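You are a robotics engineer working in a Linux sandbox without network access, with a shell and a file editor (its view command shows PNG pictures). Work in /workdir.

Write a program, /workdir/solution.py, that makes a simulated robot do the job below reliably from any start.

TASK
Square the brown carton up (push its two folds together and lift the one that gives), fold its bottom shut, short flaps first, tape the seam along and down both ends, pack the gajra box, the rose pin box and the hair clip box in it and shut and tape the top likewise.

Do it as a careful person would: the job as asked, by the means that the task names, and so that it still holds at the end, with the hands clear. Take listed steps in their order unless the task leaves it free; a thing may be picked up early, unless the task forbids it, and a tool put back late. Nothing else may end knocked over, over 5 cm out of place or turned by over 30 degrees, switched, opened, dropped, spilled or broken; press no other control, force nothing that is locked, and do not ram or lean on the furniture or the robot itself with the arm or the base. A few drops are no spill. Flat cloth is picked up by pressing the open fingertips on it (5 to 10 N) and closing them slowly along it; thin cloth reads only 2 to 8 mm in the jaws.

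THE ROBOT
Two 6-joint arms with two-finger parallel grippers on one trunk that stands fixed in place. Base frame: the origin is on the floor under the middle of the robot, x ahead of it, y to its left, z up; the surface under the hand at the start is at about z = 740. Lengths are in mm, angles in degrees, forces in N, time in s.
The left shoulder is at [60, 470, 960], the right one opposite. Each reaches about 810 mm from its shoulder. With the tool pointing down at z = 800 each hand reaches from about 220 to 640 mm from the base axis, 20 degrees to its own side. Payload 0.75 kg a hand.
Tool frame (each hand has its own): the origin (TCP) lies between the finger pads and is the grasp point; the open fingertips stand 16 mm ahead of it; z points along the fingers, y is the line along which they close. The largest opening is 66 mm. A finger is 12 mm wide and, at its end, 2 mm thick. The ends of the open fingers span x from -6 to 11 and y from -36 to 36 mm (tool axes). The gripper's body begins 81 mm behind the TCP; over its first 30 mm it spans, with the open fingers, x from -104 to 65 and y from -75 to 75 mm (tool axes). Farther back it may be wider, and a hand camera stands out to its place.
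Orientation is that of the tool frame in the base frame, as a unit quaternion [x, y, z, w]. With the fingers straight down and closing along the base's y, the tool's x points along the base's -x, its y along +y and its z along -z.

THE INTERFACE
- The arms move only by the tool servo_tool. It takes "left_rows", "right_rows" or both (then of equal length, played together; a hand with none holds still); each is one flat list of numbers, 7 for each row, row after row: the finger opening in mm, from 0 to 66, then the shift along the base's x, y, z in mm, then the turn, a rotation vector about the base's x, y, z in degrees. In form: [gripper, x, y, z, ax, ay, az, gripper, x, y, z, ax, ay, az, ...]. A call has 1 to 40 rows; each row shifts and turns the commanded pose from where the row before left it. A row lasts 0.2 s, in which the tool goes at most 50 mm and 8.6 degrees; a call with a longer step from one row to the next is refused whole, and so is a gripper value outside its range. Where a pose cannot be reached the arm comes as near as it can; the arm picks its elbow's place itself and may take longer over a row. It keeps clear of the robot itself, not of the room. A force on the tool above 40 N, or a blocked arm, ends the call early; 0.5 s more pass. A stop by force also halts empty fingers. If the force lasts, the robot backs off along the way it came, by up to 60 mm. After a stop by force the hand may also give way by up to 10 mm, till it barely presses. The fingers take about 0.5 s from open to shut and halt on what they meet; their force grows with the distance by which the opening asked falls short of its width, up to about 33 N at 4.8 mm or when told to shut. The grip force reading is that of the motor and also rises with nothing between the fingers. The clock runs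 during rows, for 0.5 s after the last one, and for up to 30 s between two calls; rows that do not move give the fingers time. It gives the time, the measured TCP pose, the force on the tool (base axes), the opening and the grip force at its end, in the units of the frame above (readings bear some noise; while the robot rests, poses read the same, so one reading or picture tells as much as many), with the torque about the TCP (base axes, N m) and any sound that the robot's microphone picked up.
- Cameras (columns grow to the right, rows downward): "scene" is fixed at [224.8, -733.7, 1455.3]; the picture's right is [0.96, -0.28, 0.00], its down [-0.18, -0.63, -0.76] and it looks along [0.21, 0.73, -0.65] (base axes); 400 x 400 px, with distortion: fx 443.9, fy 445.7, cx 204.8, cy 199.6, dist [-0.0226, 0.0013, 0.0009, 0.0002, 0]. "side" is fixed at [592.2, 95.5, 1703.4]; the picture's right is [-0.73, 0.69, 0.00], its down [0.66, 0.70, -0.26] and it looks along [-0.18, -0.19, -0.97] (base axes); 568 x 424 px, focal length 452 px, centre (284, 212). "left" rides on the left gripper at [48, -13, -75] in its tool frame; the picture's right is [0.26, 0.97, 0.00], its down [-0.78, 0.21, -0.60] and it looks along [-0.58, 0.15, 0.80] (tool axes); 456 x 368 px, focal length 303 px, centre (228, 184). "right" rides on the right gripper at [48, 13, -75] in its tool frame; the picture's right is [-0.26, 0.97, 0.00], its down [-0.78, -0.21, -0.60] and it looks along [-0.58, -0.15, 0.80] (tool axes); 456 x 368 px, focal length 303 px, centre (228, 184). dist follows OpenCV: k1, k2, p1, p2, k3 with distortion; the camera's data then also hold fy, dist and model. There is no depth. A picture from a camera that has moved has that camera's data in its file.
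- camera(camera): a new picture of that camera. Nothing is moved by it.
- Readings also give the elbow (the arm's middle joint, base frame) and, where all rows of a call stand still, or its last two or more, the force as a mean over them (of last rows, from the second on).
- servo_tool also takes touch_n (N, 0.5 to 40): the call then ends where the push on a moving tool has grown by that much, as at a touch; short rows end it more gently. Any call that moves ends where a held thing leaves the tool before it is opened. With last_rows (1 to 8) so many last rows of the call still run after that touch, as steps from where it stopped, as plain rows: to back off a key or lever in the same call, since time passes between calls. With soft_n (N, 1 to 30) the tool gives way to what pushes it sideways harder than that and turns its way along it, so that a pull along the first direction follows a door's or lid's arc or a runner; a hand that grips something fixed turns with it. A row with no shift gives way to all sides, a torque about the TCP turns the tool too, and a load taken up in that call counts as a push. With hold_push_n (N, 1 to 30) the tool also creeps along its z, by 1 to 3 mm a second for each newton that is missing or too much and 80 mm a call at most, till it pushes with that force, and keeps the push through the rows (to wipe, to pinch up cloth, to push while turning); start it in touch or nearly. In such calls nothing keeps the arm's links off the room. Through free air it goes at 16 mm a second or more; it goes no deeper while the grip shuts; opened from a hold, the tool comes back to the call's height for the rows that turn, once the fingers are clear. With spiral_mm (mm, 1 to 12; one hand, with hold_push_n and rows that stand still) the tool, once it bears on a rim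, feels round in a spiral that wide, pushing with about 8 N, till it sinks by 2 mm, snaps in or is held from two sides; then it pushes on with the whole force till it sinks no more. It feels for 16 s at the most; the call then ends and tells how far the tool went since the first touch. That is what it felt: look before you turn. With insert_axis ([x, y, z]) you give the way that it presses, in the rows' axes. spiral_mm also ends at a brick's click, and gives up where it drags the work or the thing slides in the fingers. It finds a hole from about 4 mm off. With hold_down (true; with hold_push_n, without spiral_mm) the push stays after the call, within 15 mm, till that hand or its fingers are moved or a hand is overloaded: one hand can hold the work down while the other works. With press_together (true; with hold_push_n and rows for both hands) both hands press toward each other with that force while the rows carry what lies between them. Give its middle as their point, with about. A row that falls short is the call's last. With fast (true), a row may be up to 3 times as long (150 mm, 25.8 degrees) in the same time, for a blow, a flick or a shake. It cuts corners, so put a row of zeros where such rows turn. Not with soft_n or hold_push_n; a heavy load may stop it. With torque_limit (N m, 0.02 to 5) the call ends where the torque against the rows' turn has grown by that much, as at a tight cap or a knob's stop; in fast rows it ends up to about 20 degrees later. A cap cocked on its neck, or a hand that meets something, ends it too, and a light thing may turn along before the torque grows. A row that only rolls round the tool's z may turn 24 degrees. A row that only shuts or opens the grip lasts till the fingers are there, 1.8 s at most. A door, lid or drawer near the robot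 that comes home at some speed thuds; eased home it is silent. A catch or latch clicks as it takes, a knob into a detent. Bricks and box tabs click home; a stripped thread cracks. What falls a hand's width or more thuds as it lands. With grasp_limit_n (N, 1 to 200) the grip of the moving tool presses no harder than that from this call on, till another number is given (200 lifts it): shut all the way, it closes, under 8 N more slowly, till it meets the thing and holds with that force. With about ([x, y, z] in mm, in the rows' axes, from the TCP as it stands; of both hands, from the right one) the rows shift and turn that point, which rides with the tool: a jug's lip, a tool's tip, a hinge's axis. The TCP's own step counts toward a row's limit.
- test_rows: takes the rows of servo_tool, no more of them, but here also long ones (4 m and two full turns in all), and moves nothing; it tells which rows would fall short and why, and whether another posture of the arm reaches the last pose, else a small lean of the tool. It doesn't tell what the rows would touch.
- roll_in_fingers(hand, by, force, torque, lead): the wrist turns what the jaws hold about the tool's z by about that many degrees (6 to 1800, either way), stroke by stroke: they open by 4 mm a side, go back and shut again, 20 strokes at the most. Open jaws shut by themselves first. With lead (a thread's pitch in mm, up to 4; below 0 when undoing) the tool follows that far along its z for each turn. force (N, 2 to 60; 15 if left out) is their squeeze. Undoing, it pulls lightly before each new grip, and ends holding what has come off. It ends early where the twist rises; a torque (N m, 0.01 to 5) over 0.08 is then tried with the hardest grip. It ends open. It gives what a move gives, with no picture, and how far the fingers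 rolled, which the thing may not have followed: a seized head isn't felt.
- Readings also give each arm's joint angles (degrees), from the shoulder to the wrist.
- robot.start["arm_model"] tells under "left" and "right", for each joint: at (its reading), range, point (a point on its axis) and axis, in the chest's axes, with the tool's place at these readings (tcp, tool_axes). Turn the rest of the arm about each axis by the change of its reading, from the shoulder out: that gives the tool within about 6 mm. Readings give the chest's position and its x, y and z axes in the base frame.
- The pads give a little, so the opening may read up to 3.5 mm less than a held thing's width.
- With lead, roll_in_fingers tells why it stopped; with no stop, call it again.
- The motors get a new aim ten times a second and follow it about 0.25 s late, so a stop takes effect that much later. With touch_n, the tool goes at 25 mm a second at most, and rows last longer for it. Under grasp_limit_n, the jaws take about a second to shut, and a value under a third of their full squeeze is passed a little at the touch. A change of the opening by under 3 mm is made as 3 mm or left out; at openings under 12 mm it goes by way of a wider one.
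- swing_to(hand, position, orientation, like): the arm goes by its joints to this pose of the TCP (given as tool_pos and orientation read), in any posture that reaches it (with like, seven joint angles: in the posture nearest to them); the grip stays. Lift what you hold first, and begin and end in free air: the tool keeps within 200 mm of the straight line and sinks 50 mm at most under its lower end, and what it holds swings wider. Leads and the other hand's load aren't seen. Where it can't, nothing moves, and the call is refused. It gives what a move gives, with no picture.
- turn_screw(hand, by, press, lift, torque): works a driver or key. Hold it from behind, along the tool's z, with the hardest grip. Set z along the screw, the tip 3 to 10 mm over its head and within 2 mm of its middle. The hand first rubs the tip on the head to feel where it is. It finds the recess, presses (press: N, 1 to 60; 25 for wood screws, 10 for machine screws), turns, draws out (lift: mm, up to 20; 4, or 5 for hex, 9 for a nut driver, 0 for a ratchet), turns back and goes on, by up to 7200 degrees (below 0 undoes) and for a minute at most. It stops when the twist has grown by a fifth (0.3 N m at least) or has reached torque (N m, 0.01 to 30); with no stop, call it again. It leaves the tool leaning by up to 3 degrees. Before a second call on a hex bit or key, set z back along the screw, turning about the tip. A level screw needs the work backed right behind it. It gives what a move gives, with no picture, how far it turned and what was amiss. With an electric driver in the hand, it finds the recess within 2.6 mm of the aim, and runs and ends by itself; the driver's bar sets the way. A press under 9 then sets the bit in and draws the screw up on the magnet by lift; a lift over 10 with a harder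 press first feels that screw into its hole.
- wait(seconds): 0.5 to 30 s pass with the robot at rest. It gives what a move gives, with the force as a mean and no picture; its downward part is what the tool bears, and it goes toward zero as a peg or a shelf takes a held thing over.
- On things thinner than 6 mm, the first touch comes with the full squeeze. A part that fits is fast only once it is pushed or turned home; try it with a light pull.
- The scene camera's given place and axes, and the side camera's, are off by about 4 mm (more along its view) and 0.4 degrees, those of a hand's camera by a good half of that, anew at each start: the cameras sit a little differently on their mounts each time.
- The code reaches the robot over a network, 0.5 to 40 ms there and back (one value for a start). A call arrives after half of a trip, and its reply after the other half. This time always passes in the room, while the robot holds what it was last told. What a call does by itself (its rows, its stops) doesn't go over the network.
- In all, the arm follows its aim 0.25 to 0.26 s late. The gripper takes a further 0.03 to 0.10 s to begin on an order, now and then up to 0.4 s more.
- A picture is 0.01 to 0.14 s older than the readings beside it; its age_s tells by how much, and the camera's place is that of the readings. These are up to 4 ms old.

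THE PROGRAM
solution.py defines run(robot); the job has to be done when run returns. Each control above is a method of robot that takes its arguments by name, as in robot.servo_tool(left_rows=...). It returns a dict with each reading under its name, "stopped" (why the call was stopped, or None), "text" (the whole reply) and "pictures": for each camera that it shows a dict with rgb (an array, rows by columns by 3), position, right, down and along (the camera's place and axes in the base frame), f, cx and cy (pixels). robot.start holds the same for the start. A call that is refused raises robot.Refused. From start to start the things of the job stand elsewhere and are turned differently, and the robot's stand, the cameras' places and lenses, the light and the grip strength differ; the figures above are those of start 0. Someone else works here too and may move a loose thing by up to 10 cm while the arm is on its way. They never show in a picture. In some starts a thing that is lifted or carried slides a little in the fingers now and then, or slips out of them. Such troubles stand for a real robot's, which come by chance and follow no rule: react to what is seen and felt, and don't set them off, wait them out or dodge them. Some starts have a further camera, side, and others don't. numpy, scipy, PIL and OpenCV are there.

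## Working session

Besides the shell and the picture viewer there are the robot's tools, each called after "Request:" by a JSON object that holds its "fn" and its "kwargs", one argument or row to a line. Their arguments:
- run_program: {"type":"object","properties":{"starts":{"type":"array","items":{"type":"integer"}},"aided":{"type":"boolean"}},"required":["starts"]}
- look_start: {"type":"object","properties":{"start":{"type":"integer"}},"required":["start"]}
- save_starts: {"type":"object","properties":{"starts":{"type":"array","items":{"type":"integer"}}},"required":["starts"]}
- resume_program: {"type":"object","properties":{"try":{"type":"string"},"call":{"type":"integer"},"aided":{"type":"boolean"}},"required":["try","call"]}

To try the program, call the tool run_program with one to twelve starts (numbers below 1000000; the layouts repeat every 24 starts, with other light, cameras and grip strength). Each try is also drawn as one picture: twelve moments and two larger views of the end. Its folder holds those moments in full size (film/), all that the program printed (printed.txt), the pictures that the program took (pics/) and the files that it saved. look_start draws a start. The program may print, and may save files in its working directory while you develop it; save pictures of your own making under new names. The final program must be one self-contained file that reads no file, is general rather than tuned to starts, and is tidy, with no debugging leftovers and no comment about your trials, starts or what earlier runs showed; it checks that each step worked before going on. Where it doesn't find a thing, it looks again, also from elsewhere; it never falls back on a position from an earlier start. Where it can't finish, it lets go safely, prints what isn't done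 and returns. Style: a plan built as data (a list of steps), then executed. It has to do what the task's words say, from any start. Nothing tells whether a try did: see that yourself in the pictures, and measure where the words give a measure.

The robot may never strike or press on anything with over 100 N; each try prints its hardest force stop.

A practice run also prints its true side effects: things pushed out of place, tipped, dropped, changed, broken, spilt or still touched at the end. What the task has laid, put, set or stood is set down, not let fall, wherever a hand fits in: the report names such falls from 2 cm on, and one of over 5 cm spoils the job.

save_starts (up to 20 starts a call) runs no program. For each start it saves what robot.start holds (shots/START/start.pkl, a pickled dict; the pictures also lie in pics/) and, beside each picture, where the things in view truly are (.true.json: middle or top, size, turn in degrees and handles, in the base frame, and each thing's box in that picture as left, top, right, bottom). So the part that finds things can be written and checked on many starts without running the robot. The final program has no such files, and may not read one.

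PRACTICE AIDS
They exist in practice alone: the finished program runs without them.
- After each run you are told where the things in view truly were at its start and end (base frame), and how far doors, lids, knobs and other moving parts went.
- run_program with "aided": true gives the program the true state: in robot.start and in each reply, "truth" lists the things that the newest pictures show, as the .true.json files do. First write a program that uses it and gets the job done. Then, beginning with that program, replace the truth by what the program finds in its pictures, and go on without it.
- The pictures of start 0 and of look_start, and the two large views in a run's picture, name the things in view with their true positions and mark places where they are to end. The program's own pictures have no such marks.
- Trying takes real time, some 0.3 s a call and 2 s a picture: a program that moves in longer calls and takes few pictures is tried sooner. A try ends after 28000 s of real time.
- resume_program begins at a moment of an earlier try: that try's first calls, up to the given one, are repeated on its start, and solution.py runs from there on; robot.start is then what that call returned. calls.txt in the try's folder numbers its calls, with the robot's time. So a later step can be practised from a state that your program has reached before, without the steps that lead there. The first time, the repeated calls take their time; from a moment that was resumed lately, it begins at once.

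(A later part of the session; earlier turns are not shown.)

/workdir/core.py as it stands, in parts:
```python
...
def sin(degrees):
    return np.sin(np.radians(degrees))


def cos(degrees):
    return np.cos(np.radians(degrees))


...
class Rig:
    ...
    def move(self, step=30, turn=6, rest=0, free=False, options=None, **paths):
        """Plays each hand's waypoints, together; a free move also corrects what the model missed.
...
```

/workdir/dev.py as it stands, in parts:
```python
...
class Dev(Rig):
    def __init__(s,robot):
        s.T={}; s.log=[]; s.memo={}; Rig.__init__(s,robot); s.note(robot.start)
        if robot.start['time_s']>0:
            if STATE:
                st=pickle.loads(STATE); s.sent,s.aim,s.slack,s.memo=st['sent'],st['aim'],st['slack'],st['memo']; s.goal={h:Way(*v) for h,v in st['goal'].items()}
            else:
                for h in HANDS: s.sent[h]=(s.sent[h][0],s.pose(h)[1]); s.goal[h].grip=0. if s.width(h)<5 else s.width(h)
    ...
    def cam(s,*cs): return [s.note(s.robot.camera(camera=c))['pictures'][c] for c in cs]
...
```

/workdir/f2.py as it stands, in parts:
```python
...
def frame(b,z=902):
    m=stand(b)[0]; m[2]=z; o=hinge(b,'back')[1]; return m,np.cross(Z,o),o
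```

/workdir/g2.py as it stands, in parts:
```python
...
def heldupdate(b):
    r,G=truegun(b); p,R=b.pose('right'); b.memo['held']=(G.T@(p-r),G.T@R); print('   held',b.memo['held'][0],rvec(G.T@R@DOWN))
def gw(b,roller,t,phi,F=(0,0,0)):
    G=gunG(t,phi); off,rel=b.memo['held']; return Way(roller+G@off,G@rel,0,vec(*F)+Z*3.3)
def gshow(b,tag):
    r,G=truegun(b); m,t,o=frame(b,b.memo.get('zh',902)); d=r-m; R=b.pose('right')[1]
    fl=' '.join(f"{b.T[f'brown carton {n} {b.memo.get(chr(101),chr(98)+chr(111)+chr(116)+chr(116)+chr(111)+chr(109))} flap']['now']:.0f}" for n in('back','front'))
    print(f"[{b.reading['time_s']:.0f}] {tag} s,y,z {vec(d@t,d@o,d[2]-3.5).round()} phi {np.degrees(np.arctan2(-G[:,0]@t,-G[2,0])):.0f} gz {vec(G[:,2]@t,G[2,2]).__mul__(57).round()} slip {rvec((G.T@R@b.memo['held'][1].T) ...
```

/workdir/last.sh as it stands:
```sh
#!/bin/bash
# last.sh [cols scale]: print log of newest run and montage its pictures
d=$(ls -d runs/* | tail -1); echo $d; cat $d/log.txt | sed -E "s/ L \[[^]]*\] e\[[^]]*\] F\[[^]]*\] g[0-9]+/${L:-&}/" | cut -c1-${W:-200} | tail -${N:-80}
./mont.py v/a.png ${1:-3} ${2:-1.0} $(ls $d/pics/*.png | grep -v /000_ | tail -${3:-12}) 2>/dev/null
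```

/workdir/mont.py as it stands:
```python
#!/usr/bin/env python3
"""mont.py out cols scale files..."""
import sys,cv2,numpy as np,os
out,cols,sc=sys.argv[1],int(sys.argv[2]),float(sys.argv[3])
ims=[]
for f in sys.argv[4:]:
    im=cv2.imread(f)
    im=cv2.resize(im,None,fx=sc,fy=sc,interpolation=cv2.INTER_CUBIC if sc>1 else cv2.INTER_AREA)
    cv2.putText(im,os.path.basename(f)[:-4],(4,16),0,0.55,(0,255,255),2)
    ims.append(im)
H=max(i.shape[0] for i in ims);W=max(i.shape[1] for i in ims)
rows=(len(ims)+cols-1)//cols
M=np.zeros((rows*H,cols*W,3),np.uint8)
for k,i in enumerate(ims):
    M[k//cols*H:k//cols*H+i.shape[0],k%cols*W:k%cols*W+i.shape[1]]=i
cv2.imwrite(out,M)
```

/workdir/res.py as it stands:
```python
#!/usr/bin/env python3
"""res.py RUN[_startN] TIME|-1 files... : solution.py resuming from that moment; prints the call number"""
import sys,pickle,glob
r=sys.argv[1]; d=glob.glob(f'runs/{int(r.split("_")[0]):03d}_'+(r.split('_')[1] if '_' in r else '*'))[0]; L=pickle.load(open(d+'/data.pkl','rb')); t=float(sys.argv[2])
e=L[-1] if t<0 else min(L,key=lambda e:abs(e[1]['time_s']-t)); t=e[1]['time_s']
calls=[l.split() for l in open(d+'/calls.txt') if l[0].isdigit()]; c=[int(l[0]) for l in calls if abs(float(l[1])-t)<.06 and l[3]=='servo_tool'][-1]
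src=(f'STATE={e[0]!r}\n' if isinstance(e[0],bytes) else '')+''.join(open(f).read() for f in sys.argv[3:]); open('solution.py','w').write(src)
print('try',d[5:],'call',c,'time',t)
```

```bash
cd /workdir; ./last.sh 3 1 3
```

```text
runs/045_start12
[357] straddle 35: L[273 1 936] e[-1 2 -5] F[0 2 3] g66 R[347 -46 915] e[10 0 9] F[2 -2 12] g30 BB=48 FB=90 LB=90 LW=87 RB=90 root[332, -101, 856] -10/90
[359] straddle 15: L[272 -6 916] e[0 5 -5] F[0 3 7] g66 R[347 -46 915] e[10 0 9] F[2 -2 12] g30 BB=79 FB=90 LB=90 LW=87 RB=90 root[332, -101, 856] -10/90
[361] straddle 0: L[272 -9 909] e[1 8 3] F[-4 11 21] g66 R[347 -47 915] e[10 -2 9] F[0 -7 15] g30 BB=90 FB=90 LB=90 LW=87 RB=90 root[332, -102, 856] -10/90
[362] straddle 0: L[272 -9 909] e[1 8 3] F[-2 10 27] g66 R[347 -47 915] e[10 -2 9] F[0 -7 15] g30 BB=90 FB=90 LB=90 LW=87 RB=90 root[332, -102, 856] -10/90
[365] right off: L[271 -13 910] e[0 4 4] F[-1 5 24] g66 R[314 -183 998] e[2 0 2] F[1 2 0] g30 BB=90 BT=-3 FB=88 LB=90 LW=87 RB=90 root[331, -106, 856] -10/90
[373] gripped: R[400 -459 750] e[-1 -2 3] F[1 1 4] g22 BB=90 BT=-3 FB=88 LB=90 LW=87 RB=90 root[331, -106, 856] -10/90
[377] lifted: R[402 -460 858] e[2 -3 1] F[0 0 -5] g22 BB=90 BT=-3 FB=88 LB=90 LW=87 RB=90 root[331, -106, 856] -10/90
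   held [-201.5   33.7  -16.1] [  0.7 -32.   -0.5]
   held [-213.7   37.8  -12.1] [ -0.3 -42.7   0. ]
[383] ready s,y,z [-141.   49.  -12.] phi -0 gz [  1. -11.] slip [0. 0. 0.] F [-5. -3. -6.] FL [ 0.  4. 25.] flaps 90 87 m [347. -36.] 170 
time_s: 382.7
left_tool_pos: [263.5, -12.0, 923.9]
left_orientation: [0.084, 0.968, -0.02, 0.235]
left_ft_force: [0.0, 3.4, 24.7]
left_mean force: [0.22, 3.97, 24.97]
left_moment: [0.65, -0.04, -0.07]
left_grip_width: 66.1
left_finger_force: 0.1
left_joint angles: [76.3, 28.3, 0.0, 80.0, -28.0, 63.0, 77.4]
left_elbow: [106.1, 280.8, 1196.2]
right_tool_pos: [525.4, -62.8, 1113.7]
right_orientation: [0.675, 0.554, 0.372, -0.313]
right_ft_force: [-4.3, -2.0, -6.4]
right_mean force: [-4.67, -2.73, -5.52]
right_moment: [-0.03, 0.12, 0.05]
right_grip_width: 21.8
right_finger_force: 32.6
right_joint angles: [28.9, 29.1, 0.0, 56.0, 49.1, 60.5, 118.5]
right_elbow: [233.2, -374.1, 1193.0]
right joints allow a turn about the tool's z of: [50.0, -290.0]
chest position: [0.1, 0.1, 959.9]
chest axes: [[1.0, 0.0, 0.0001], [0.0, 1.0, 0.0], [-0.0001, 0.0, 1.0]]
```

View /workdir/v/a.png

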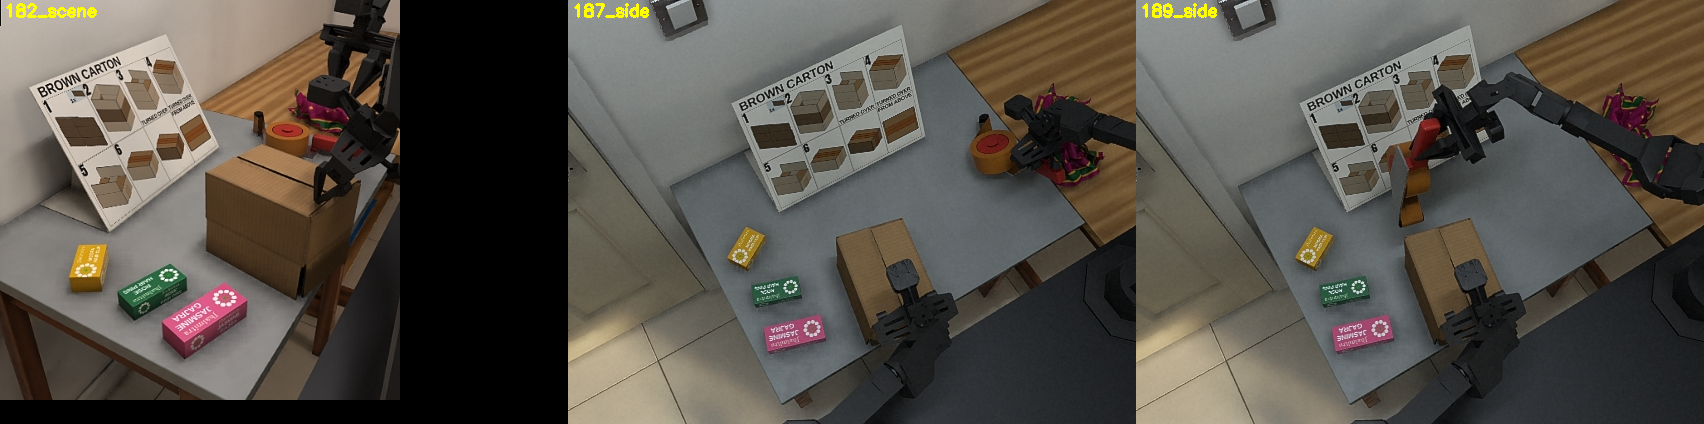

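```bash
cd /workdir
cat > e23.py <<'E'
def run(robot):
    b=Dev(robot); b.cam('side'); m,t,o=frame(b); top=m+Z*3.5
    def W(s,z,phi,F=(0,0,0)): return gw(b,top+t*s+Z*z,t,phi,F)
    b.move(right=W(-140,-55,-8),rest=2,free=1); b.cam('side'); heldupdate(b); gshow(b,'ready')
    b.move(right=W(-128,-55,-8),rest=2,step=6); gshow(b,'near')
    b.move(right=W(-115,-55,-8,t*4),rest=4,step=4); gshow(b,'wall'); b.cam('side')
    b.move(right=W(-115,-25,-8,t*4),rest=1,step=4); gshow(b,'up')
    b.move(right=W(-115,0,-5,t*4),rest=1,step=4); gshow(b,'edge')
    b.move(right=[W(-103-12*cos(a),12*sin(a),-5+a/6,(t*cos(a)-Z*sin(a))*4) for a in(30,60,90)],rest=1,step=3,turn=3); gshow(b,'over')
    b.move(right=W(-70,12,25,-Z*5),rest=1,step=4,turn=3); gshow(b,'top'); b.cam('side')
    b.move(right=W(-30,12,25,-Z*5),rest=1,step=4,turn=3); gshow(b,'top'); b.cam('side','scene','left')
E
./res.py 45 -1 core.py dev.py f2.py g2.py e23.py; ./dry.py 45
```

```text
try 045_start12 call 146 time 382.7
dry ok 15 calls
```

Request:
{"fn": "resume_program", "kwargs": {
  "try": "045_start12",
  "call": 146,
  "aided": true
}}

```text
start 12: the program crashed; ended at 383 s after 1 calls; force stops 0; side effects: carton back bottom is still touched; carton front bottom is still touched; tape gun is still touched; picture: runs/046_start12/film.png
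truly, at the start (base frame, mm): brown carton middle [443.0, -66.0, 742.0], turned -90.0 degrees; gajra box middle [363.0, 180.0, 758.0], turned 73.0 degrees; brown carton inside top [403.0, -66.0, 813.0], turned -90.0 degrees; rose pin box middle [469.0, 170.0, 755.0], turned 72.0 degrees; hair clip box middle [594.0, 182.0, 757.0], turned -57.0 degrees; brown carton back bottom flap middle [362.0, -206.0, 751.0], turned to 0.0 degrees (shut 90.0, open 0.0); brown carton front bottom flap middle [362.0, -66.0, 742.0], turned to 0.0 degrees (shut 90.0, open 0.0); brown carton left bottom flap middle [366.0, -36.0, 748.0], turned to 0.0 degrees (shut 90.0, open 0.0); brown carton back wall middle [443.0, -206.0, 751.0], turned to 178.0 degrees (shut 90.0, open 0.0); brown carton left wall middle [443.0, -36.0, 748.0], turned to 2.0 degrees (shut 90.0, open 0.0); brown carton back top flap middle [524.0, -206.0, 751.0], turned to 0.0 degrees (shut 90.0, open 0.0); brown carton front top flap middle [524.0, -66.0, 742.0], turned to 0.0 degrees (shut 90.0, open 0.0); brown carton left top flap middle [520.0, -36.0, 748.0], turned to 0.0 degrees (shut 90.0, open 0.0); red tape gun middle [462.0, -437.0, 769.0], turned 2.0 degrees
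truly, at the end (base frame, mm): brown carton middle [331.0, -106.0, 856.0], turned -10.0 degrees; gajra box middle [363.0, 180.0, 758.0], turned 73.0 degrees; brown carton inside top [344.0, -35.0, 896.0], turned -10.0 degrees; rose pin box middle [469.0, 170.0, 755.0], turned 72.0 degrees; hair clip box middle [594.0, 182.0, 757.0], turned -57.0 degrees; brown carton left bottom flap middle [282.0, -26.0, 898.0], turned to 90.0 degrees (shut 90.0, open 0.0); brown carton left wall middle [247.0, -18.0, 856.0], turned to 87.2 degrees (shut 90.0, open 0.0); brown carton front bottom flap middle [338.0, -71.0, 904.0], turned to 87.4 degrees (shut 90.0, open 0.0); red tape gun middle [540.0, -50.0, 1032.0], turned 80.0 degrees; brown carton back bottom flap middle [357.0, -1.0, 902.0], turned to 90.3 degrees (shut 90.0, open 0.0); brown carton back wall middle [363.0, 34.0, 856.0], turned to 92.8 degrees (shut 90.0, open 0.0); brown carton left top flap middle [246.0, -18.0, 779.0], turned to -1.2 degrees (shut 90.0, open 0.0); brown carton right bottom flap middle [413.0, -46.0, 898.0], turned to 90.0 degrees (shut 90.0, open 0.0); brown carton back top flap middle [364.0, 36.0, 775.0], turned to -2.7 degrees (shut 90.0, open 0.0); brown carton right wall middle [448.0, -54.0, 856.0], turned to 87.2 degrees (shut 90.0, open 0.0); brown carton right top flap middle [448.0, -54.0, 779.0], turned to -0.4 degrees (shut 90.0, open 0.0)
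truly, parts that move: brown carton back bottom flap turns from 90 (shut) to 0 (open) degrees: 0 at the start, 0 to 90.4 on the way, 90.3 at the end; brown carton front bottom flap turns from 90 (shut) to 0 (open) degrees: 0 at the start, 0 to 90.3 on the way, 87.4 at the end; brown carton left bottom flap turns from 90 (shut) to 0 (open) degrees: 0 at the start, 0 to 90 on the way, 90 at the end; brown carton back wall turns from 90 (shut) to 0 (open) degrees: 178 at the start, 92.7 to 178 on the way, 92.8 at the end; brown carton left wall turns from 90 (shut) to 0 (open) degrees: 2 at the start, 2 to 87.3 on the way, 87.2 at the end; brown carton back top flap turns from 90 (shut) to 0 (open) degrees: 0 at the start, -2.7 to 1.5 on the way, -2.7 at the end; brown carton front top flap turns from 90 (shut) to 0 (open) degrees: 0 at the start, 0 to 0 on the way, 0 at the end; brown carton left top flap turns from 90 (shut) to 0 (open) degrees: 0 at the start, -1.2 to 0 on the way, -1.2 at the end
Traceback (most recent call last):
  File "solution.py", line 377, in run
    b=Dev(robot); b.cam('side'); m,t,o=frame(b); top=m+Z*3.5
                                       ~~~~~^^^
  File "solution.py", line 354, in frame
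    m=stand(b)[0]; m[2]=z; o=hinge(b,'back')[1]; return m,np.cross(Z,o),o
      ~~~~~^^^
  File "solution.py", line 292, in stand
    t=b.T['brown carton']; e=az(t['yaw']+180); w=b.T['brown carton left wall']; a=w['now']; f=vec(*t['centre']); f[2]=740
      ~~~^^^^^^^^^^^^^^^^
KeyError: 'brown carton'
```

```bash
cd /workdir; python3 - <<'E'
s=open('res.py').read()
s=s.replace("src=(f'STATE={e[0]!r}\\n'","src=(f'STATE={e[0]!r}\\nT0={e[2]!r}\\n'")
open('res.py','w').write(s)
s=open('dev.py').read()
s=s.replace("s.T={}; s.log","s.T=dict(globals().get('T0',{})); s.log")
open('dev.py','w').write(s)
s=open('e23.py').read()
s=s.replace("b.cam('side'); m,t,o=frame(b);","b.cam('side'); heldupdate(b); m,t,o=frame(b);")
open('e23.py','w').write(s)
E
./res.py 45 -1 core.py dev.py f2.py g2.py e23.py; ./dry.py 45; grep -c T0= solution.py
```

```text
try 045_start12 call 146 time 382.7
   margin right [ 561.  -84. 1008.] [ 26.  55.  18.  36.  92. 140.] -9
call 4 right [ 554.  -97. 1015.] [ 26.  55.  18.  36.  92. 140.]
   margin right [ 548.  -81. 1008.] [ 27.  55.  18.  36.  92. 141.] -4
call 5 right [ 529.  -70. 1026.] [ 29.  54.  18.  37.  93. 141.]
   margin right [ 548.  -81. 1038.] [ 27.  52.  18.  36.  94. 143.] -10
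call 7 right [ 518.  -76. 1057.] [ 29.  50.  20.  37.  94. 142.]
   margin right [ 540.  -80. 1067.] [ 28.  49.  18.  34.  95. 143.] -10
call 8 right [ 510.  -77. 1077.] [ 30.  46.  22.  36.  93. 142.]
   margin right [ 524.  -77. 1080.] [ 30.  45.  21.  30.  91. 142.] -3
dry ok 15 calls
1
```

Request:
{"fn": "resume_program", "kwargs": {
  "try": "045_start12",
  "call": 146,
  "aided": true
}}

```text
start 12: the program ran to its end; ended at 407 s after 15 calls; force stops 0; side effects: carton back bottom is still touched; carton front bottom is still touched; tape gun is still touched; picture: runs/047_start12/film.png
truly, at the start (base frame, mm): brown carton middle [443.0, -66.0, 742.0], turned -90.0 degrees; gajra box middle [363.0, 180.0, 758.0], turned 73.0 degrees; brown carton inside top [403.0, -66.0, 813.0], turned -90.0 degrees; rose pin box middle [469.0, 170.0, 755.0], turned 72.0 degrees; hair clip box middle [594.0, 182.0, 757.0], turned -57.0 degrees; brown carton back bottom flap middle [362.0, -206.0, 751.0], turned to 0.0 degrees (shut 90.0, open 0.0); brown carton front bottom flap middle [362.0, -66.0, 742.0], turned to 0.0 degrees (shut 90.0, open 0.0); brown carton left bottom flap middle [366.0, -36.0, 748.0], turned to 0.0 degrees (shut 90.0, open 0.0); brown carton back wall middle [443.0, -206.0, 751.0], turned to 178.0 degrees (shut 90.0, open 0.0); brown carton left wall middle [443.0, -36.0, 748.0], turned to 2.0 degrees (shut 90.0, open 0.0); brown carton back top flap middle [524.0, -206.0, 751.0], turned to 0.0 degrees (shut 90.0, open 0.0); brown carton front top flap middle [524.0, -66.0, 742.0], turned to 0.0 degrees (shut 90.0, open 0.0); brown carton left top flap middle [520.0, -36.0, 748.0], turned to 0.0 degrees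 (shut 90.0, open 0.0); red tape gun middle [462.0, -437.0, 769.0], turned 2.0 degrees
truly, at the end (base frame, mm): brown carton middle [313.0, -114.0, 865.0], turned -10.0 degrees; gajra box middle [363.0, 180.0, 758.0], turned 73.0 degrees; brown carton inside top [320.0, -43.0, 905.0], turned -10.0 degrees; rose pin box middle [469.0, 170.0, 755.0], turned 72.0 degrees; hair clip box middle [594.0, 182.0, 757.0], turned -57.0 degrees; brown carton left bottom flap middle [258.0, -33.0, 898.0], turned to 90.0 degrees (shut 90.0, open 0.0); brown carton left wall middle [230.0, -26.0, 852.0], turned to 87.2 degrees (shut 90.0, open 0.0); brown carton front bottom flap middle [313.0, -78.0, 913.0], turned to 85.4 degrees (shut 90.0, open 0.0); brown carton back bottom flap middle [332.0, -8.0, 912.0], turned to 90.3 degrees (shut 90.0, open 0.0); red tape gun middle [395.0, -55.0, 1067.0], turned -14.0 degrees; brown carton back wall middle [345.0, 26.0, 868.0], turned to 92.8 degrees (shut 90.0, open 0.0); brown carton left top flap middle [240.0, -26.0, 775.0], turned to -1.2 degrees (shut 90.0, open 0.0); brown carton right bottom flap middle [388.0, -53.0, 917.0], turned to 90.0 degrees (shut 90.0, open 0.0); brown carton back top flap middle [357.0, 32.0, 788.0], turned to -10.2 degrees (shut 90.0, open 0.0); brown carton right wall middle [428.0, -62.0, 880.0], turned to 87.2 degrees (shut 90.0, open 0.0)
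truly, parts that move: brown carton back bottom flap turns from 90 (shut) to 0 (open) degrees: 0 at the start, 0 to 90.3 on the way, 90.3 at the end; brown carton front bottom flap turns from 90 (shut) to 0 (open) degrees: 0 at the start, 0 to 87.4 on the way, 85.4 at the end; brown carton left bottom flap turns from 90 (shut) to 0 (open) degrees: 0 at the start, 0 to 90 on the way, 90 at the end; brown carton back wall turns from 90 (shut) to 0 (open) degrees: 178 at the start, 92.8 to 178 on the way, 92.8 at the end; brown carton left wall turns from 90 (shut) to 0 (open) degrees: 2 at the start, 2 to 87.2 on the way, 87.2 at the end; brown carton back top flap turns from 90 (shut) to 0 (open) degrees: 0 at the start, -10.2 to 0 on the way, -10.2 at the end; brown carton front top flap turns from 90 (shut) to 0 (open) degrees: 0 at the start, 0 to 0 on the way, 0 at the end; brown carton left top flap turns from 90 (shut) to 0 (open) degrees: 0 at the start, -1.2 to 0 on the way, -1.2 at the end
```

```bash
cd /workdir; ./last.sh 3 1 6
```

```text
runs/047_start12
   held [-213.7   38.   -12.3] [ -0.3 -42.7   0. ]
   held [-212.9   34.6  -12.4] [  0.  -42.6  -0.6]
[384] ready s,y,z [-151.   -5.  -55.] phi -7 gz [-0. -0.] slip [0. 0. 0.] F [-6. -3. -6.] FL [-0.  4. 25.] flaps 90 87 m [347. -36.] 170 
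[386] near s,y,z [-125.   -1.  -64.] phi -9 gz [-0.  1.] slip [ 0. -0. -0.] F [ 7.  4. -2.] FL [ 1.  4. 25.] flaps 90 87 m [347. -36.] 170 
[388] wall s,y,z [-116.    4.  -61.] phi -6 gz [-2. -0.] slip [-1.  0.  1.] F [ 9.  2. -3.] FL [-2.  5. 26.] flaps 90 87 m [347. -36.] 170 
[390] up s,y,z [-116.    8.  -26.] phi -6 gz [-3. -0.] slip [-1. -0.  2.] F [-2. -4. -7.] FL [-3.  5. 26.] flaps 90 87 m [344. -38.] 170 
[393] edge s,y,z [-115.    8.   -6.] phi -4 gz [-2.  0.] slip [-0. -0.  2.] F [ 5.  0. -6.] FL [-2.  5. 27.] flaps 90 87 m [343. -38.] 170 
[398] over s,y,z [-113.   -4.   -3.] phi 11 gz [-1.  2.] slip [-0.  0.  2.] F [ 6.  4. -2.] FL [-1.  3. 26.] flaps 90 87 m [343. -39.] 170 
[404] top s,y,z [-111.   -5.    5.] phi 29 gz [-1.  2.] slip [-1.  2.  3.] F [ 7.  2. -2.] FL [-5.  6. 28.] flaps 90 86 m [337. -41.] 170 
[407] top s,y,z [-108.   -6.   17.] phi 35 gz [-1.  3.] slip [-2.  1.  8.] F [10.  0. -1.] FL [-8.  6. 25.] flaps 90 85 m [329. -44.] 169 
```

View /workdir/v/a.png

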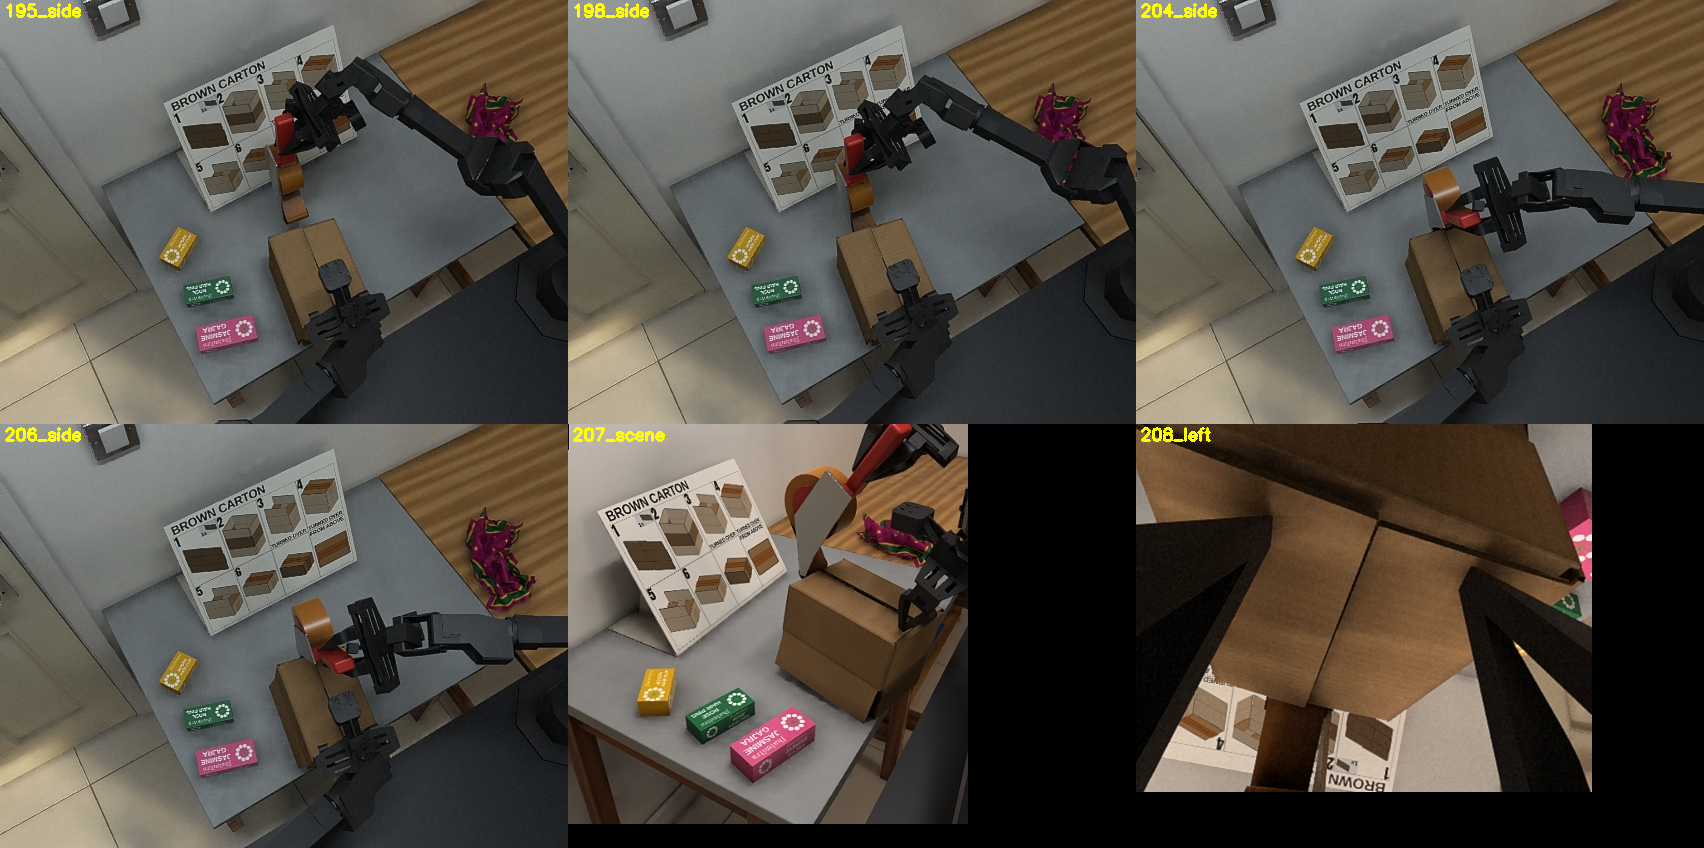

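```bash
cd /workdir; cat > e23.py <<'E'
def run(robot):
    b=Dev(robot); b.cam('side'); heldupdate(b); m,t,o=frame(b); top=m+Z*3.5
    def W(s,z,phi,F=(0,0,0)): return gw(b,top+t*s+Z*(z+5),t,phi,F)
    b.move(right=W(-140,-55,-8),rest=2,free=1); b.cam('side'); heldupdate(b); gshow(b,'ready')
    b.move(right=W(-115,-55,-8,t*2),rest=4,step=4); gshow(b,'wall')
    b.move(right=W(-115,-25,-8,t*2),rest=1,step=4); gshow(b,'up')
    b.move(right=W(-115,8,-5,t*2),rest=1,step=4); gshow(b,'edge')
    b.move(right=[W(-112,18,-5),W(-100,20,0)],rest=1,step=3,turn=3); gshow(b,'over')
    b.move(right=W(-85,12,15,-Z*3),rest=1,step=4,turn=3); gshow(b,'top')
    b.move(right=W(-55,10,25,-Z*5),rest=1,step=4,turn=3); gshow(b,'top'); b.cam('side')
    b.move(right=W(-20,10,25,-Z*5),rest=1,step=4,turn=3); gshow(b,'top'); b.cam('side','scene','left')
    b.move(right=W(-20,50,10),rest=1,step=4,turn=3); gshow(b,'lift'); b.cam('side','scene')
E
./res.py 45 -1 core.py dev.py f2.py g2.py e23.py
```

```text
try 045_start12 call 146 time 382.7
```

Request:
{"fn": "resume_program", "kwargs": {
  "try": "045_start12",
  "call": 146,
  "aided": true
}}

```text
start 12: the program ran to its end; ended at 448 s after 21 calls; force stops 0; side effects: carton back bottom is still touched; carton front bottom is still touched; picture: runs/048_start12/film.png
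truly, at the start (base frame, mm): brown carton middle [443.0, -66.0, 742.0], turned -90.0 degrees; gajra box middle [363.0, 180.0, 758.0], turned 73.0 degrees; brown carton inside top [403.0, -66.0, 813.0], turned -90.0 degrees; rose pin box middle [469.0, 170.0, 755.0], turned 72.0 degrees; hair clip box middle [594.0, 182.0, 757.0], turned -57.0 degrees; brown carton back bottom flap middle [362.0, -206.0, 751.0], turned to 0.0 degrees (shut 90.0, open 0.0); brown carton front bottom flap middle [362.0, -66.0, 742.0], turned to 0.0 degrees (shut 90.0, open 0.0); brown carton left bottom flap middle [366.0, -36.0, 748.0], turned to 0.0 degrees (shut 90.0, open 0.0); brown carton back wall middle [443.0, -206.0, 751.0], turned to 178.0 degrees (shut 90.0, open 0.0); brown carton left wall middle [443.0, -36.0, 748.0], turned to 2.0 degrees (shut 90.0, open 0.0); brown carton back top flap middle [524.0, -206.0, 751.0], turned to 0.0 degrees (shut 90.0, open 0.0); brown carton front top flap middle [524.0, -66.0, 742.0], turned to 0.0 degrees (shut 90.0, open 0.0); brown carton left top flap middle [520.0, -36.0, 748.0], turned to 0.0 degrees (shut 90.0, open 0.0); red tape gun middle [462.0, -437.0, 769.0], turned 2.0 degrees
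truly, at the end (base frame, mm): brown carton middle [328.0, -107.0, 859.0], turned -11.0 degrees; gajra box middle [363.0, 180.0, 758.0], turned 73.0 degrees; brown carton inside top [340.0, -36.0, 898.0], turned -11.0 degrees; rose pin box middle [469.0, 170.0, 755.0], turned 72.0 degrees; hair clip box middle [594.0, 182.0, 757.0], turned -57.0 degrees; brown carton left bottom flap middle [277.0, -26.0, 899.0], turned to 89.5 degrees (shut 90.0, open 0.0); brown carton left wall middle [244.0, -18.0, 856.0], turned to 87.6 degrees (shut 90.0, open 0.0); brown carton front bottom flap middle [333.0, -71.0, 908.0], turned to 84.7 degrees (shut 90.0, open 0.0); brown carton back bottom flap middle [352.0, -1.0, 906.0], turned to 88.4 degrees (shut 90.0, open 0.0); brown carton back wall middle [360.0, 34.0, 859.0], turned to 92.4 degrees (shut 90.0, open 0.0); brown carton left top flap middle [245.0, -18.0, 779.0], turned to -1.2 degrees (shut 90.0, open 0.0); brown carton right bottom flap middle [408.0, -47.0, 903.0], turned to 89.6 degrees (shut 90.0, open 0.0); brown carton back top flap middle [362.0, 35.0, 778.0], turned to -2.0 degrees (shut 90.0, open 0.0); red tape gun middle [613.0, -198.0, 767.0], turned -96.0 degrees
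truly, parts that move: brown carton back bottom flap turns from 90 (shut) to 0 (open) degrees: 0 at the start, 0 to 89 on the way, 88.4 at the end; brown carton front bottom flap turns from 90 (shut) to 0 (open) degrees: 0 at the start, 0 to 85.3 on the way, 84.7 at the end; brown carton left bottom flap turns from 90 (shut) to 0 (open) degrees: 0 at the start, 0 to 89.6 on the way, 89.5 at the end; brown carton back wall turns from 90 (shut) to 0 (open) degrees: 178 at the start, 92.3 to 178 on the way, 92.4 at the end; brown carton left wall turns from 90 (shut) to 0 (open) degrees: 2 at the start, 2 to 87.7 on the way, 87.6 at the end; brown carton back top flap turns from 90 (shut) to 0 (open) degrees: 0 at the start, -2.7 to 0 on the way, -2 at the end; brown carton front top flap turns from 90 (shut) to 0 (open) degrees: 0 at the start, 0 to 0 on the way, 0 at the end; brown carton left top flap turns from 90 (shut) to 0 (open) degrees: 0 at the start, -1.2 to 0 on the way, -1.2 at the end
```

```bash
cd /workdir; ./last.sh 3 1 6
```

```text
runs/048_start12
   STOPPED stopped in row 19 (right hand): the held thing left the tool; the commanded pose is now the measured one
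   held [ -65.5  193.  -333.7] [-148.8   15.4  -86.1]
   margin right [742. 231. 893.] [  50.   89.   18. -155.  128. -154.] -245
   SHORT right row 9 (row 9: joint 6 at its end (1 is at the shoulder); short by 11.0 mm and 5.0 degrees)
   held [-155.2  147.4 -292.3] [-113.7   -4.7  -53.2]
[384] ready s,y,z [-324. -261. -140.] phi -157 gz [  9. -56.] slip [0. 0. 0.] F [-1. -1.  2.] FL [-0.  1.  6.] flaps 87 84 m [347. -36.] 170 
   margin right [678. 200. 989.] [ 43.  82.  18. 147. 138. 159.] -228
   SHORT right row 1 (row 1: joint 6 at its end (1 is at the shoulder); short by 6.0 mm and 2.0 degrees)
[385] wall s,y,z [-325. -260. -139.] phi -174 gz [  8. -56.] slip [ 0. -0. -1.] F [ 0. -2.  1.] FL [-2.  1.  6.] flaps 87 84 m [347. -36.] 170 
   margin right [ 678.  200. 1019.] [ 43.  80.  18. 148. 137. 160.] -227
   SHORT right row 1 (row 1: joint 6 at its end (1 is at the shoulder); short by 7.0 mm and 2.0 degrees)
[385] up s,y,z [-325. -260. -139.] phi -174 gz [  8. -56.] slip [ 0.  0. -1.] F [-2. -1. -1.] FL [-1.  1.  6.] flaps 87 84 m [347. -36.] 170 
   margin right [ 670.  202. 1060.] [ 42.  78.  18. 146. 136. 161.] -225
   SHORT right row 38 (row 38: joint 5 at its end (1 is at the shoulder); short by 5.0 mm and 2.0 degrees)
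[402] edge s,y,z [-328. -258. -123.] phi -172 gz [ -5. -57.] slip [105.  11. 106.] F [-4. -4.  1.] FL [-0.  2.  6.] flaps 86 83 m [348. -36.] 170 
   margin right [ 667.  202. 1070.] [ 43.  77.  18. 146. 136. 161.] -224
   SHORT right row 27 (row 27: joint 2, 5 at its end (1 is at the shoulder); short by 3.0 mm and 1.0 degrees)
[425] over s,y,z [-341. -253. -125.] phi 151 gz [ -5. -57.] slip [114.  19. 121.] F [-10.  -9.   4.] FL [-1.  2.  6.] flaps 86 82 m [348. -36.] 170 
   margin right [ 584.  218. 1111.] [ 45.  71.  18. 124. 138. 152.] -212
   SHORT right row 19 (row 19: joint 2, 5 at its end (1 is at the shoulder); short by 3.0 mm and 1.0 degrees)
[430] top s,y,z [-344. -252. -123.] phi 148 gz [ -6. -57.] slip [112.  17. 122.] F [-8. -7.  5.] FL [-2.  3.  6.] flaps 86 82 m [348. -36.] 170 
   margin right [ 521.  229. 1123.] [ 47.  68.  18. 111. 137. 147.] -199
   SHORT right row 11 (row 11: joint 2, 5 at its end (1 is at the shoulder); short by 4.0 mm and 0.0 degrees)
[432] top s,y,z [-346. -252. -123.] phi 146 gz [ -6. -57.] slip [110.  14. 123.] F [-5. -4.  3.] FL [-0.  2.  5.] flaps 86 82 m [348. -36.] 170 
   margin right [ 486.  236. 1123.] [ 49.  68.  18. 111. 136. 146.] -190
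   SHORT right row 18 (row 18: joint 2, 5 at its end (1 is at the shoulder); short by 3.0 mm and 1.0 degrees)
[445] top s,y,z [-352. -249. -123.] phi 138 gz [ -6. -57.] slip [111.   7. 118.] F [ 5. -6. 12.] FL [-4.  7. -2.] flaps 89 85 m [345. -36.] 170 
   margin right [ 536.  227. 1139.] [ 47.  71.  18. 129. 134. 154.] -197
   SHORT right row 12 (row 12: joint 2, 5 at its end (1 is at the shoulder); short by 3.0 mm and 0.0 degrees)
[448] lift s,y,z [-353. -247. -124.] phi 136 gz [ -5. -57.] slip [110.   5. 119.] F [ 3. -3.  7.] FL [-4.  4.  2.] flaps 88 85 m [345. -37.] 170 
```

View /workdir/v/a.png

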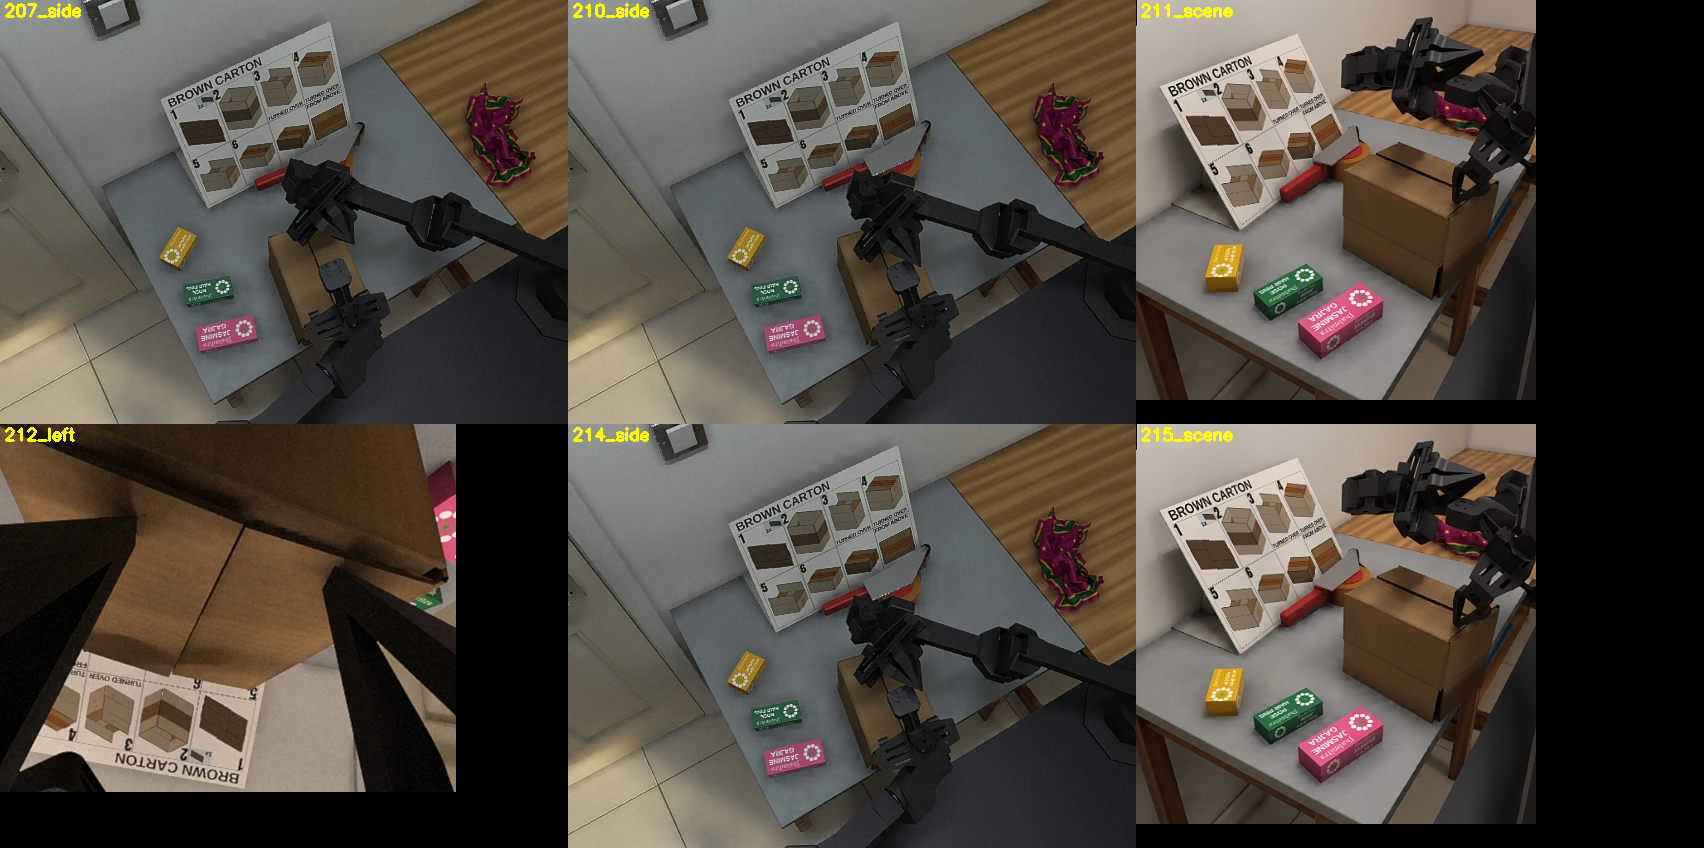

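```bash
cd /workdir; sed -i "s/    b=Dev(robot); b.cam('side'); heldupdate(b);/    b=Dev(robot)\n    if robot.start['stopped']: return\n    b.cam('side'); heldupdate(b);/" e23.py; ./res.py 45 -1 core.py dev.py f2.py g2.py e23.py
```

```text
try 045_start12 call 146 time 382.7
```

Request:
{"fn": "resume_program", "kwargs": {
  "try": "045_start12",
  "call": 146,
  "aided": true
}}

```text
start 12: the program ran to its end; ended at 412 s after 17 calls; force stops 0; side effects: carton back bottom is still touched; tape gun is still touched; picture: runs/049_start12/film.png
truly, at the start (base frame, mm): brown carton middle [443.0, -66.0, 742.0], turned -90.0 degrees; gajra box middle [363.0, 180.0, 758.0], turned 73.0 degrees; brown carton inside top [403.0, -66.0, 813.0], turned -90.0 degrees; rose pin box middle [469.0, 170.0, 755.0], turned 72.0 degrees; hair clip box middle [594.0, 182.0, 757.0], turned -57.0 degrees; brown carton back bottom flap middle [362.0, -206.0, 751.0], turned to 0.0 degrees (shut 90.0, open 0.0); brown carton front bottom flap middle [362.0, -66.0, 742.0], turned to 0.0 degrees (shut 90.0, open 0.0); brown carton left bottom flap middle [366.0, -36.0, 748.0], turned to 0.0 degrees (shut 90.0, open 0.0); brown carton back wall middle [443.0, -206.0, 751.0], turned to 178.0 degrees (shut 90.0, open 0.0); brown carton left wall middle [443.0, -36.0, 748.0], turned to 2.0 degrees (shut 90.0, open 0.0); brown carton back top flap middle [524.0, -206.0, 751.0], turned to 0.0 degrees (shut 90.0, open 0.0); brown carton front top flap middle [524.0, -66.0, 742.0], turned to 0.0 degrees (shut 90.0, open 0.0); brown carton left top flap middle [520.0, -36.0, 748.0], turned to 0.0 degrees (shut 90.0, open 0.0); red tape gun middle [462.0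, -437.0, 769.0], turned 2.0 degrees
truly, at the end (base frame, mm): brown carton middle [331.0, -107.0, 856.0], turned -10.0 degrees; gajra box middle [363.0, 180.0, 758.0], turned 73.0 degrees; brown carton inside top [344.0, -36.0, 896.0], turned -10.0 degrees; rose pin box middle [469.0, 170.0, 755.0], turned 72.0 degrees; hair clip box middle [594.0, 182.0, 757.0], turned -57.0 degrees; brown carton left bottom flap middle [282.0, -26.0, 898.0], turned to 90.0 degrees (shut 90.0, open 0.0); brown carton left wall middle [247.0, -18.0, 856.0], turned to 87.2 degrees (shut 90.0, open 0.0); brown carton front bottom flap middle [337.0, -72.0, 902.0], turned to 90.3 degrees (shut 90.0, open 0.0); brown carton back bottom flap middle [357.0, -2.0, 902.0], turned to 90.3 degrees (shut 90.0, open 0.0); red tape gun middle [394.0, -42.0, 1105.0], turned -1.0 degrees; brown carton back wall middle [363.0, 33.0, 856.0], turned to 92.8 degrees (shut 90.0, open 0.0); brown carton left top flap middle [246.0, -18.0, 779.0], turned to -1.2 degrees (shut 90.0, open 0.0); brown carton back top flap middle [363.0, 35.0, 775.0], turned to -3.1 degrees (shut 90.0, open 0.0); brown carton right wall middle [447.0, -55.0, 856.0], turned to 87.2 degrees (shut 90.0, open 0.0)
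truly, parts that move: brown carton back bottom flap turns from 90 (shut) to 0 (open) degrees: 0 at the start, 0 to 90.3 on the way, 90.3 at the end; brown carton front bottom flap turns from 90 (shut) to 0 (open) degrees: 0 at the start, 0 to 90.3 on the way, 90.3 at the end; brown carton left bottom flap turns from 90 (shut) to 0 (open) degrees: 0 at the start, 0 to 90 on the way, 90 at the end; brown carton back wall turns from 90 (shut) to 0 (open) degrees: 178 at the start, 92.8 to 178 on the way, 92.8 at the end; brown carton left wall turns from 90 (shut) to 0 (open) degrees: 2 at the start, 2 to 87.2 on the way, 87.2 at the end; brown carton back top flap turns from 90 (shut) to 0 (open) degrees: 0 at the start, -3.2 to 0 on the way, -3.1 at the end; brown carton front top flap turns from 90 (shut) to 0 (open) degrees: 0 at the start, 0 to 0 on the way, 0 at the end; brown carton left top flap turns from 90 (shut) to 0 (open) degrees: 0 at the start, -1.2 to 0 on the way, -1.2 at the end
```

```bash
cd /workdir; ./last.sh 3 1 6
```

```text
runs/049_start12
   held [-213.7   38.   -12.3] [ -0.3 -42.7   0. ]
   margin right [ 553.  -61. 1062.] [ 27.  46.  29.  41.  80. 133.] -1
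   held [-213.6   34.   -12.5] [ -0.5 -42.4   0. ]
[384] ready s,y,z [-149.   -5.  -50.] phi -8 gz [0. 0.] slip [0. 0. 0.] F [-6. -3. -6.] FL [-0.  4. 25.] flaps 90 87 m [347. -36.] 170 
[387] wall s,y,z [-116.    7.  -61.] phi -7 gz [-2. -1.] slip [-1.  1.  1.] F [ 9.  3. -3.] FL [-1.  4. 26.] flaps 90 87 m [347. -36.] 170 
[390] up s,y,z [-115.    7.  -24.] phi -7 gz [-2. -1.] slip [-1.  1.  1.] F [-4. -4. -6.] FL [-2.  4. 25.] flaps 90 87 m [347. -37.] 170 
   margin right [ 514.  -54. 1128.] [ 30.  37.  31.  38.  81. 137.] 0
[392] edge s,y,z [-111.    9.    5.] phi -4 gz [-2. -1.] slip [-1.  1.  2.] F [ 4.  2. -4.] FL [-1.  3. 25.] flaps 90 87 m [347. -37.] 170 
   margin right [ 511.  -53. 1138.] [ 31.  39.  26.  37.  84. 139.] -2
[396] over s,y,z [-105.    5.   14.] phi 1 gz [-1. -1.] slip [-0.  1.  2.] F [ 6.  4. -1.] FL [ 1.  3. 24.] flaps 90 87 m [347. -37.] 170 
[400] top s,y,z [-101.    6.   10.] phi 18 gz [-2. -1.] slip [-2.  3.  2.] F [ 4.  2. -0.] FL [ 0.  3. 24.] flaps 90 88 m [347. -37.] 170 
[404] top s,y,z [-66.   6.  10.] phi 27 gz [-3. -0.] slip [-2.  3.  2.] F [3. 3. 1.] FL [ 1.  3. 24.] flaps 90 90 m [347. -37.] 170 
[407] top s,y,z [-32.   7.  10.] phi 28 gz [-4. -0.] slip [-3.  3.  3.] F [3. 3. 0.] FL [ 0.  3. 23.] flaps 90 90 m [347. -37.] 170 
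[412] lift s,y,z [-26.   8.  51.] phi 11 gz [-1. -2.] slip [-1.  3.  2.] F [-3. -3. -6.] FL [-0.  3. 26.] flaps 90 90 m [347. -37.] 170 
```

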